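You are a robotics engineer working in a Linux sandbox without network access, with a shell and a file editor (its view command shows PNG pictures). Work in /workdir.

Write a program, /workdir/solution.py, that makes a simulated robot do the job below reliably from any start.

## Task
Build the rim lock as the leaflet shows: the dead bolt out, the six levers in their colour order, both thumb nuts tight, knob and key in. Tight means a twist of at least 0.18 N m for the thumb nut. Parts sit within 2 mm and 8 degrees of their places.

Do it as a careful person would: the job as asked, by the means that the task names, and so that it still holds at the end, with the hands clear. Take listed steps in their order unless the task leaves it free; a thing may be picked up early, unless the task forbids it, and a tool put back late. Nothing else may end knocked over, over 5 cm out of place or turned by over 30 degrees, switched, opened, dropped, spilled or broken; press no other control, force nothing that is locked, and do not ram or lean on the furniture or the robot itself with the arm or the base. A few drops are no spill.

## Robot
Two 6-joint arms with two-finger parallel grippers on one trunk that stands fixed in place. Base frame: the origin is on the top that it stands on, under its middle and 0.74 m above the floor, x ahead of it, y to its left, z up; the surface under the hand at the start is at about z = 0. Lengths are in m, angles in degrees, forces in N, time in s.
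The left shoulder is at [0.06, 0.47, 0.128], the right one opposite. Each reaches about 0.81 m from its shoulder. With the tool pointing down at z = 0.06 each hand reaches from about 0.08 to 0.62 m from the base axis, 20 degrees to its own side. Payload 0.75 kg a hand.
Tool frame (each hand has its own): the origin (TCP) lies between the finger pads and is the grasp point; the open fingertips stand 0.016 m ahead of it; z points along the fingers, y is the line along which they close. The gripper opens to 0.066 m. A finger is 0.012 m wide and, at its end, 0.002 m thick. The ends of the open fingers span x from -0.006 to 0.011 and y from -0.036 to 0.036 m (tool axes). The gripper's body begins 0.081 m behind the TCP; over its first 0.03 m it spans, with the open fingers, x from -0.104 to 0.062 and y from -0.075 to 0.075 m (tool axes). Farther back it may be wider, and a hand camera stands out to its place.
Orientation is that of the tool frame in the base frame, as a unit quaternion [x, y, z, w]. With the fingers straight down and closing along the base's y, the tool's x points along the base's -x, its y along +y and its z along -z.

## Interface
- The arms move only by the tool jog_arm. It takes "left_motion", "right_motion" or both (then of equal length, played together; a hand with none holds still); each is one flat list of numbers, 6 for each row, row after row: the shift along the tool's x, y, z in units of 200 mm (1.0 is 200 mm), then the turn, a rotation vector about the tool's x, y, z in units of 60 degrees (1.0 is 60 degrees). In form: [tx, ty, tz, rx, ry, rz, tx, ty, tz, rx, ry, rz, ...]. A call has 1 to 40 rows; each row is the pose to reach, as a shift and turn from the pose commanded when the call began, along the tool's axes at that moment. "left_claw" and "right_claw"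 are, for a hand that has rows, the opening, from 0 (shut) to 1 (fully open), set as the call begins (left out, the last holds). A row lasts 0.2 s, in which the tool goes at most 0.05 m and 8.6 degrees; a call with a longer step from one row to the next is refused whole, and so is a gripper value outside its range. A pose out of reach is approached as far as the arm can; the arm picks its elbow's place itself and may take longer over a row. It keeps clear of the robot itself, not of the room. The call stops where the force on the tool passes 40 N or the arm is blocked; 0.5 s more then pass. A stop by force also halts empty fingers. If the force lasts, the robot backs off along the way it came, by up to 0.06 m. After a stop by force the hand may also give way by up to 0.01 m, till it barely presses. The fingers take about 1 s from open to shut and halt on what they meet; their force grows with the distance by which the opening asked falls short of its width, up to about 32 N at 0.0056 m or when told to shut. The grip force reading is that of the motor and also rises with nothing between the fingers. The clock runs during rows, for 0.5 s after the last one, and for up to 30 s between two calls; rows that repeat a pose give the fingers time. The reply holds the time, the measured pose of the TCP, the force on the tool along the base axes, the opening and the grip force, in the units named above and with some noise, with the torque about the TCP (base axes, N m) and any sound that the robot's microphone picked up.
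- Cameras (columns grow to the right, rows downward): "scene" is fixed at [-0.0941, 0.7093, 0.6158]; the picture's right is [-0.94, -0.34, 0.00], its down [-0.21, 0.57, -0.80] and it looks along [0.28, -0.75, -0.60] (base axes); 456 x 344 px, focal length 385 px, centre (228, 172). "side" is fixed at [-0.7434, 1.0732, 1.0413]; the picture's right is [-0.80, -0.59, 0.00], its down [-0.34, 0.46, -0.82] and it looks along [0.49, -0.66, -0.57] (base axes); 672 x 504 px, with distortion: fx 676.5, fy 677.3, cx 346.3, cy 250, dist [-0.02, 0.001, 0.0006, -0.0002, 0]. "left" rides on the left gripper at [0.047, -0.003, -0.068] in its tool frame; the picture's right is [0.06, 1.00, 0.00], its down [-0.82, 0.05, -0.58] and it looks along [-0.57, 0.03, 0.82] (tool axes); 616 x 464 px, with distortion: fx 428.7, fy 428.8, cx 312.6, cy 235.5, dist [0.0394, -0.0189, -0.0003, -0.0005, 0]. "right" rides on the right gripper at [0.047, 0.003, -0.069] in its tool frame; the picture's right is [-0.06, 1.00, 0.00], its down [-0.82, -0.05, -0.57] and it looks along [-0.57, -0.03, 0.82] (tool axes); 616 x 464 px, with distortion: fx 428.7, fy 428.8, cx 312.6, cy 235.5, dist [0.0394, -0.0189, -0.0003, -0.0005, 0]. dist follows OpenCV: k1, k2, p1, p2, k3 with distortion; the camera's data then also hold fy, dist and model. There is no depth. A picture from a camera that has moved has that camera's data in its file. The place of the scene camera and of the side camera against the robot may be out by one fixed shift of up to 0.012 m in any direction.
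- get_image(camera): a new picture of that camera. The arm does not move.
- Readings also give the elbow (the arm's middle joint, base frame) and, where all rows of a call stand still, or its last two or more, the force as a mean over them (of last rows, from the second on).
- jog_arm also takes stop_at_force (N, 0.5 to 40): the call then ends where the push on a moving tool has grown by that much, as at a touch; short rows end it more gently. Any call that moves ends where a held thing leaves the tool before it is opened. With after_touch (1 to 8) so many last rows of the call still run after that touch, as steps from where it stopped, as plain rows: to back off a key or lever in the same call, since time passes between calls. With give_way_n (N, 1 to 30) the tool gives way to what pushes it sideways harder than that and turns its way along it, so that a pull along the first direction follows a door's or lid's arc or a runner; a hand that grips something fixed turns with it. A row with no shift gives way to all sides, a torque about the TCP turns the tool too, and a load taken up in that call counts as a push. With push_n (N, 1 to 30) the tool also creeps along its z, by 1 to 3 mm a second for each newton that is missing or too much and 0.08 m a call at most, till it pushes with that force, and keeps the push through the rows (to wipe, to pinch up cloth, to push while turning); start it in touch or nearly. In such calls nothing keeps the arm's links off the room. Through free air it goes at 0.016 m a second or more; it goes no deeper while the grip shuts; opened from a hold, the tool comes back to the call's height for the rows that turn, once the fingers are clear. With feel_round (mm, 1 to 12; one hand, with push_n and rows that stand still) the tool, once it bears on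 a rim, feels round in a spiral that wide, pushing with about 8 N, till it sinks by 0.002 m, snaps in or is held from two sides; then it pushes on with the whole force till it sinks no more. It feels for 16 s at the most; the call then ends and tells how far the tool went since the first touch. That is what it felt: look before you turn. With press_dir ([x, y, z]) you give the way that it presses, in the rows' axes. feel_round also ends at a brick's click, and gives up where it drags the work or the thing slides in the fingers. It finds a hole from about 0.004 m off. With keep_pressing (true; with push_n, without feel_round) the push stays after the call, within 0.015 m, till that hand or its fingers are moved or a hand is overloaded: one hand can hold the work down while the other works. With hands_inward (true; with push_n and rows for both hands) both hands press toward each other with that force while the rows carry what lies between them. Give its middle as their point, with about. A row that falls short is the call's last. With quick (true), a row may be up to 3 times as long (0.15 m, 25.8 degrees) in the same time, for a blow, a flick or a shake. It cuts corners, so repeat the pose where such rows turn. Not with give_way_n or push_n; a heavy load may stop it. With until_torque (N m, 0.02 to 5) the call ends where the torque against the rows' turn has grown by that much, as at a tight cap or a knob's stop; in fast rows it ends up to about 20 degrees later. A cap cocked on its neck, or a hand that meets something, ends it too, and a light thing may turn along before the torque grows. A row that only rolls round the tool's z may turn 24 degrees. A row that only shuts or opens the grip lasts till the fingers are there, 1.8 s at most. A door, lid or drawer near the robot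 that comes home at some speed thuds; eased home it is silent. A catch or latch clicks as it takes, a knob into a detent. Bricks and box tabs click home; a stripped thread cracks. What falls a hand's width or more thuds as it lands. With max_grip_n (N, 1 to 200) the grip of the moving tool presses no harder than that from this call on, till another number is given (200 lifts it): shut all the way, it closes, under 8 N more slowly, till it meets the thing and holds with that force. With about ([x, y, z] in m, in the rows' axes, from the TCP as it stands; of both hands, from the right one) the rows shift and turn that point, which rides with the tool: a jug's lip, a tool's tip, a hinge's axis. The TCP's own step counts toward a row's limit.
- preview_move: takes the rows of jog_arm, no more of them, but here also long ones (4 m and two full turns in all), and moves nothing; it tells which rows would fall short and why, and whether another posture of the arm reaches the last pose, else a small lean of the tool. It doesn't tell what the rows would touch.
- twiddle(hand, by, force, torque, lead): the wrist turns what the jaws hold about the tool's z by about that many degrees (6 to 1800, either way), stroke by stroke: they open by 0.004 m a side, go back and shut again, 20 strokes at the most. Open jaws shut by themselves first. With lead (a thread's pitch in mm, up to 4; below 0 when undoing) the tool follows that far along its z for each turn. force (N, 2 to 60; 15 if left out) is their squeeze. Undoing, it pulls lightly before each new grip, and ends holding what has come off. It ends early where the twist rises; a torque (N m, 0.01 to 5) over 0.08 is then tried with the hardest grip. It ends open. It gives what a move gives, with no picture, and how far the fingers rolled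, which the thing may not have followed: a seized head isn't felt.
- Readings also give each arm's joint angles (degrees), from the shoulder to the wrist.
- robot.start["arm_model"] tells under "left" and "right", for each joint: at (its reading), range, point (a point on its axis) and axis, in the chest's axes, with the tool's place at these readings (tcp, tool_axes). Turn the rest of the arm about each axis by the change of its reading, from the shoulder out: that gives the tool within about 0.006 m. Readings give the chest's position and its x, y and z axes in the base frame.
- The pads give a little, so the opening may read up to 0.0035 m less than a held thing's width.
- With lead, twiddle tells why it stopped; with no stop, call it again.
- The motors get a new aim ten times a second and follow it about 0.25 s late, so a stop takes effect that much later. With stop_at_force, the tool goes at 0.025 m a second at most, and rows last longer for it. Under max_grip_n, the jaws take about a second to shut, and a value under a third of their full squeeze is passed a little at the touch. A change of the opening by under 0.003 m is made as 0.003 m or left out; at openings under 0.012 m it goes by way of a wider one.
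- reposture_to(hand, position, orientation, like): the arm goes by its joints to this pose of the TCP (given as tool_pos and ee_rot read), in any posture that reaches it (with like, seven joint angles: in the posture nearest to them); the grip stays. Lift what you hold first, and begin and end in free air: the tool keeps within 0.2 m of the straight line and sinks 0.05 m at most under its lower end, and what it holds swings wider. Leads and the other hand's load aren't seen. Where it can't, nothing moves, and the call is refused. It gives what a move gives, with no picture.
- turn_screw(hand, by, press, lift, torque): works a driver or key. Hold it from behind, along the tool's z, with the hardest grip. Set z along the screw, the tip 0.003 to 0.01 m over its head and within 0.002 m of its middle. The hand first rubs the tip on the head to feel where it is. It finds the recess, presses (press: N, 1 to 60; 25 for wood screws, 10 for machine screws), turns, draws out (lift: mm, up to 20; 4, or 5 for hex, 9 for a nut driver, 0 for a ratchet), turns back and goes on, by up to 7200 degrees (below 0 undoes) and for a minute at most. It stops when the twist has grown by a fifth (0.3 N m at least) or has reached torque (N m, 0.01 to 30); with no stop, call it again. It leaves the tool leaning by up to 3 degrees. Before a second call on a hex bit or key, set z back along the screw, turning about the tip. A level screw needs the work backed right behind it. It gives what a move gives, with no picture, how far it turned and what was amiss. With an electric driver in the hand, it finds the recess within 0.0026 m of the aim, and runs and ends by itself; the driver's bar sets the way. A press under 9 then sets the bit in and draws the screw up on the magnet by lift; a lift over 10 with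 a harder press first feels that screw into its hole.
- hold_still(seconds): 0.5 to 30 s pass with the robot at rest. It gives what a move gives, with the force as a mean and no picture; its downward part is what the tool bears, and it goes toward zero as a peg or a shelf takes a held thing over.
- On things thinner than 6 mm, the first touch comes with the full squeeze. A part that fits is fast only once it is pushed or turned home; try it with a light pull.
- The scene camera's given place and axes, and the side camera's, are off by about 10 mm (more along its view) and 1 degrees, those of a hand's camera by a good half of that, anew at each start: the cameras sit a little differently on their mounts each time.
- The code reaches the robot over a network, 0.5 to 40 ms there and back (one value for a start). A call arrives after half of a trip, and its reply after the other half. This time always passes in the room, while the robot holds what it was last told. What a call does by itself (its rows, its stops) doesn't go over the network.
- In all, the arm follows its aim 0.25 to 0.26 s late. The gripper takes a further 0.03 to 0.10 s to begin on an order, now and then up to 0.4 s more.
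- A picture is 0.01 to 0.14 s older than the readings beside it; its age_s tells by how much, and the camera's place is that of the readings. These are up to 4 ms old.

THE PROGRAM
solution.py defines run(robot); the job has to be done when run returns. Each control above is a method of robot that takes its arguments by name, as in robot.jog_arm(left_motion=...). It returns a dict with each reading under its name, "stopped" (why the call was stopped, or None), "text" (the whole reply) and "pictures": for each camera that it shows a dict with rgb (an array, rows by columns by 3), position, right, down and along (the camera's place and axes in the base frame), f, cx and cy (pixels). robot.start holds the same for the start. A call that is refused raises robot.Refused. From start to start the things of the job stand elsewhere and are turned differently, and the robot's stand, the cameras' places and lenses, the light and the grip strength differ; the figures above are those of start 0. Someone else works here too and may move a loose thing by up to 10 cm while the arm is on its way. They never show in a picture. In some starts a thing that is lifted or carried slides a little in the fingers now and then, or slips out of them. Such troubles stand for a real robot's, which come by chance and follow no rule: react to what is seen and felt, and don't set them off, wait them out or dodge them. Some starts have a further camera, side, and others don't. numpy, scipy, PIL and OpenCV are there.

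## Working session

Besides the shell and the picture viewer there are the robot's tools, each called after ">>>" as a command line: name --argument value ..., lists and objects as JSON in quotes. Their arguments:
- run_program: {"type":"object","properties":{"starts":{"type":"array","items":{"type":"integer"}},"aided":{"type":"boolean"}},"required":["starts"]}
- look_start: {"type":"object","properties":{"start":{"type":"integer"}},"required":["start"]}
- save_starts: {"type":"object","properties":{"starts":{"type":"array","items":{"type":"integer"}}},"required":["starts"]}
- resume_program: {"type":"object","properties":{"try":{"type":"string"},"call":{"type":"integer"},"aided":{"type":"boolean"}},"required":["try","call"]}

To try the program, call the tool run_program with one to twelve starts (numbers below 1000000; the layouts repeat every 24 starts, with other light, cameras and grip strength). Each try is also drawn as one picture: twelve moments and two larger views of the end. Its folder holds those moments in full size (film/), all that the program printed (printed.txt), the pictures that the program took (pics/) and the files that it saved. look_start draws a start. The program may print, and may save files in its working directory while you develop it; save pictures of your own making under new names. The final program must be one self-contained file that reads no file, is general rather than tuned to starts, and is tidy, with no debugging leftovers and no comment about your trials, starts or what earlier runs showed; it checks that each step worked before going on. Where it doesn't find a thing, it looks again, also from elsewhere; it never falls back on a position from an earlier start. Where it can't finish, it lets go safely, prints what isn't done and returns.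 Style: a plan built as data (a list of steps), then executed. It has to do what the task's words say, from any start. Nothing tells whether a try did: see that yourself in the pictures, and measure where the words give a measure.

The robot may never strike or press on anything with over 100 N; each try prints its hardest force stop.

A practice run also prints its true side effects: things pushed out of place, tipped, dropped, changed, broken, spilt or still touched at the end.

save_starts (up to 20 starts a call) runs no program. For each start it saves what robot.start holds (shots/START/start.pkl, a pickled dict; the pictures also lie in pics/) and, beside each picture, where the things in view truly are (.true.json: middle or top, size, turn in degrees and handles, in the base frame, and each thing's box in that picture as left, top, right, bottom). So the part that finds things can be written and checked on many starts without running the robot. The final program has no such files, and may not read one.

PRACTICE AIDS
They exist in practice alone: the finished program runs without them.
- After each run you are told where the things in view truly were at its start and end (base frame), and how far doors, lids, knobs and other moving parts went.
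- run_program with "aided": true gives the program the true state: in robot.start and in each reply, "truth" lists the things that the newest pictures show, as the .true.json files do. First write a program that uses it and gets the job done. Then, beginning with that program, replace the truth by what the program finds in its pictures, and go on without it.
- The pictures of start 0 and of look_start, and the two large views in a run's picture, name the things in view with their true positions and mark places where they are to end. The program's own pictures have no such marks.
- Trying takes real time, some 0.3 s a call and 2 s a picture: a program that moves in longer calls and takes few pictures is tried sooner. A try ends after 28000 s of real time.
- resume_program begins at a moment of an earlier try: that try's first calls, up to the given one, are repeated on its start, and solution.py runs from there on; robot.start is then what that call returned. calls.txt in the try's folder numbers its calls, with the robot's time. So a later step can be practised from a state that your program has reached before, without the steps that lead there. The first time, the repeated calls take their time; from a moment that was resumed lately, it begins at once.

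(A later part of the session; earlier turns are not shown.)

View /workdir/tmp/a.png

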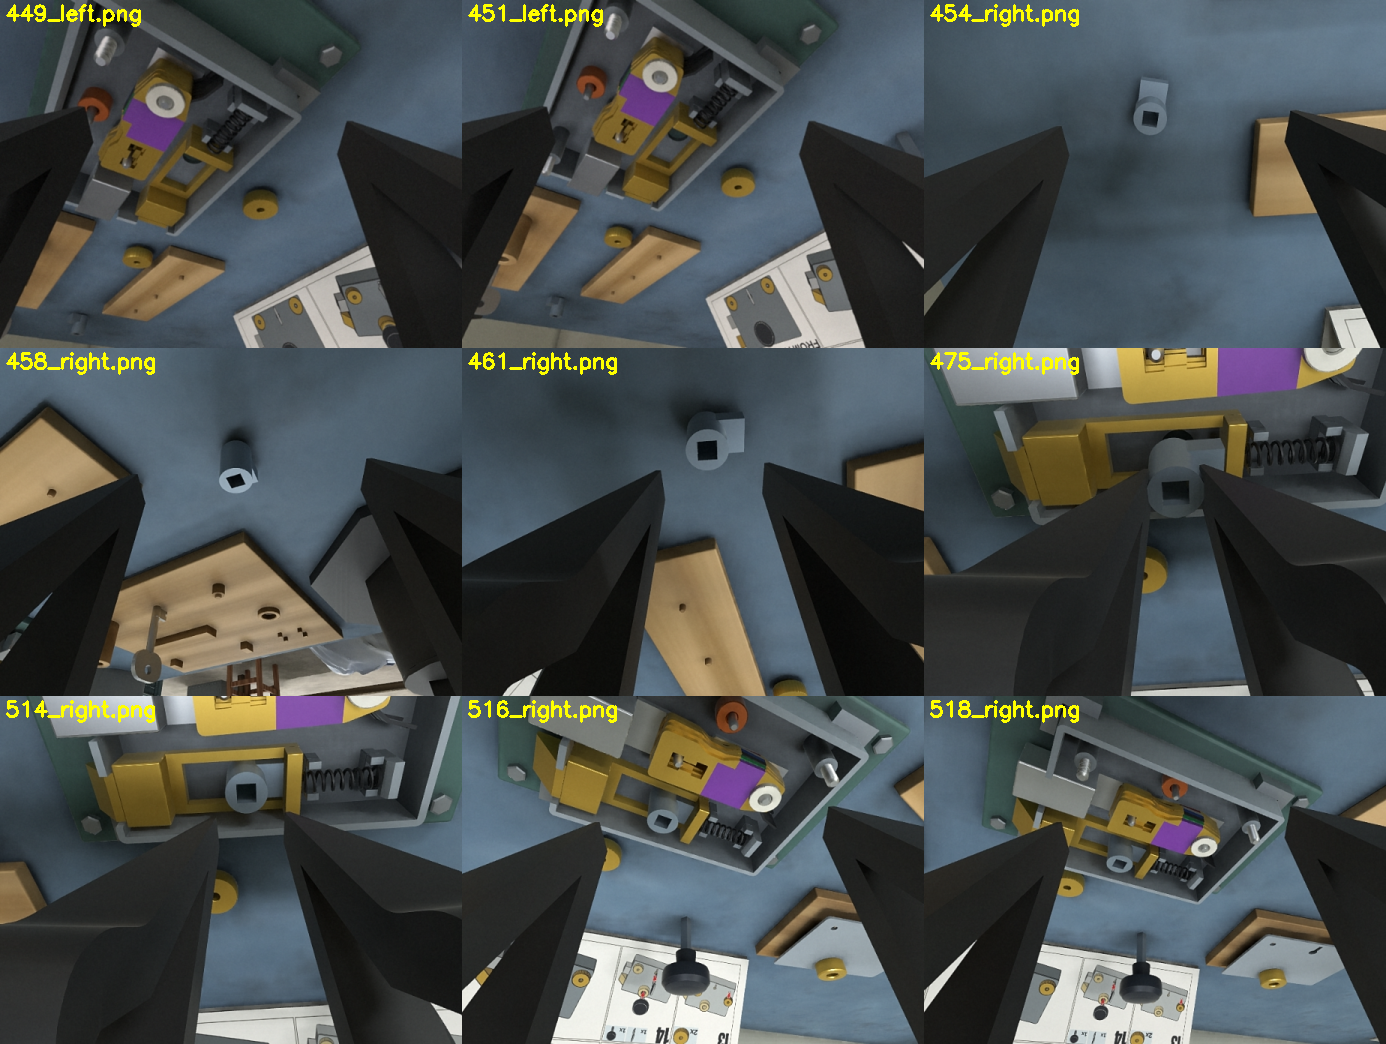

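View /workdir/tmp/b.png

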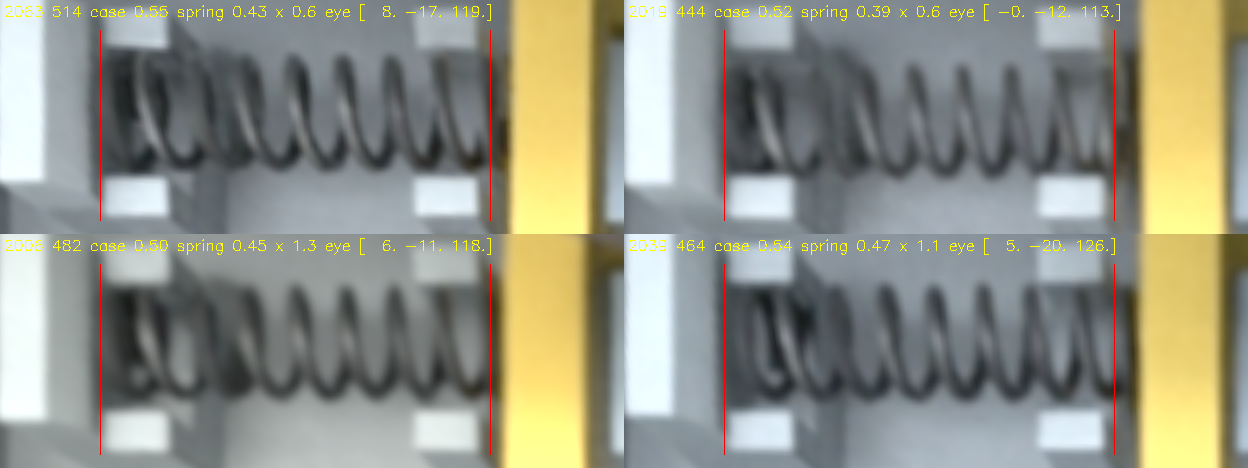

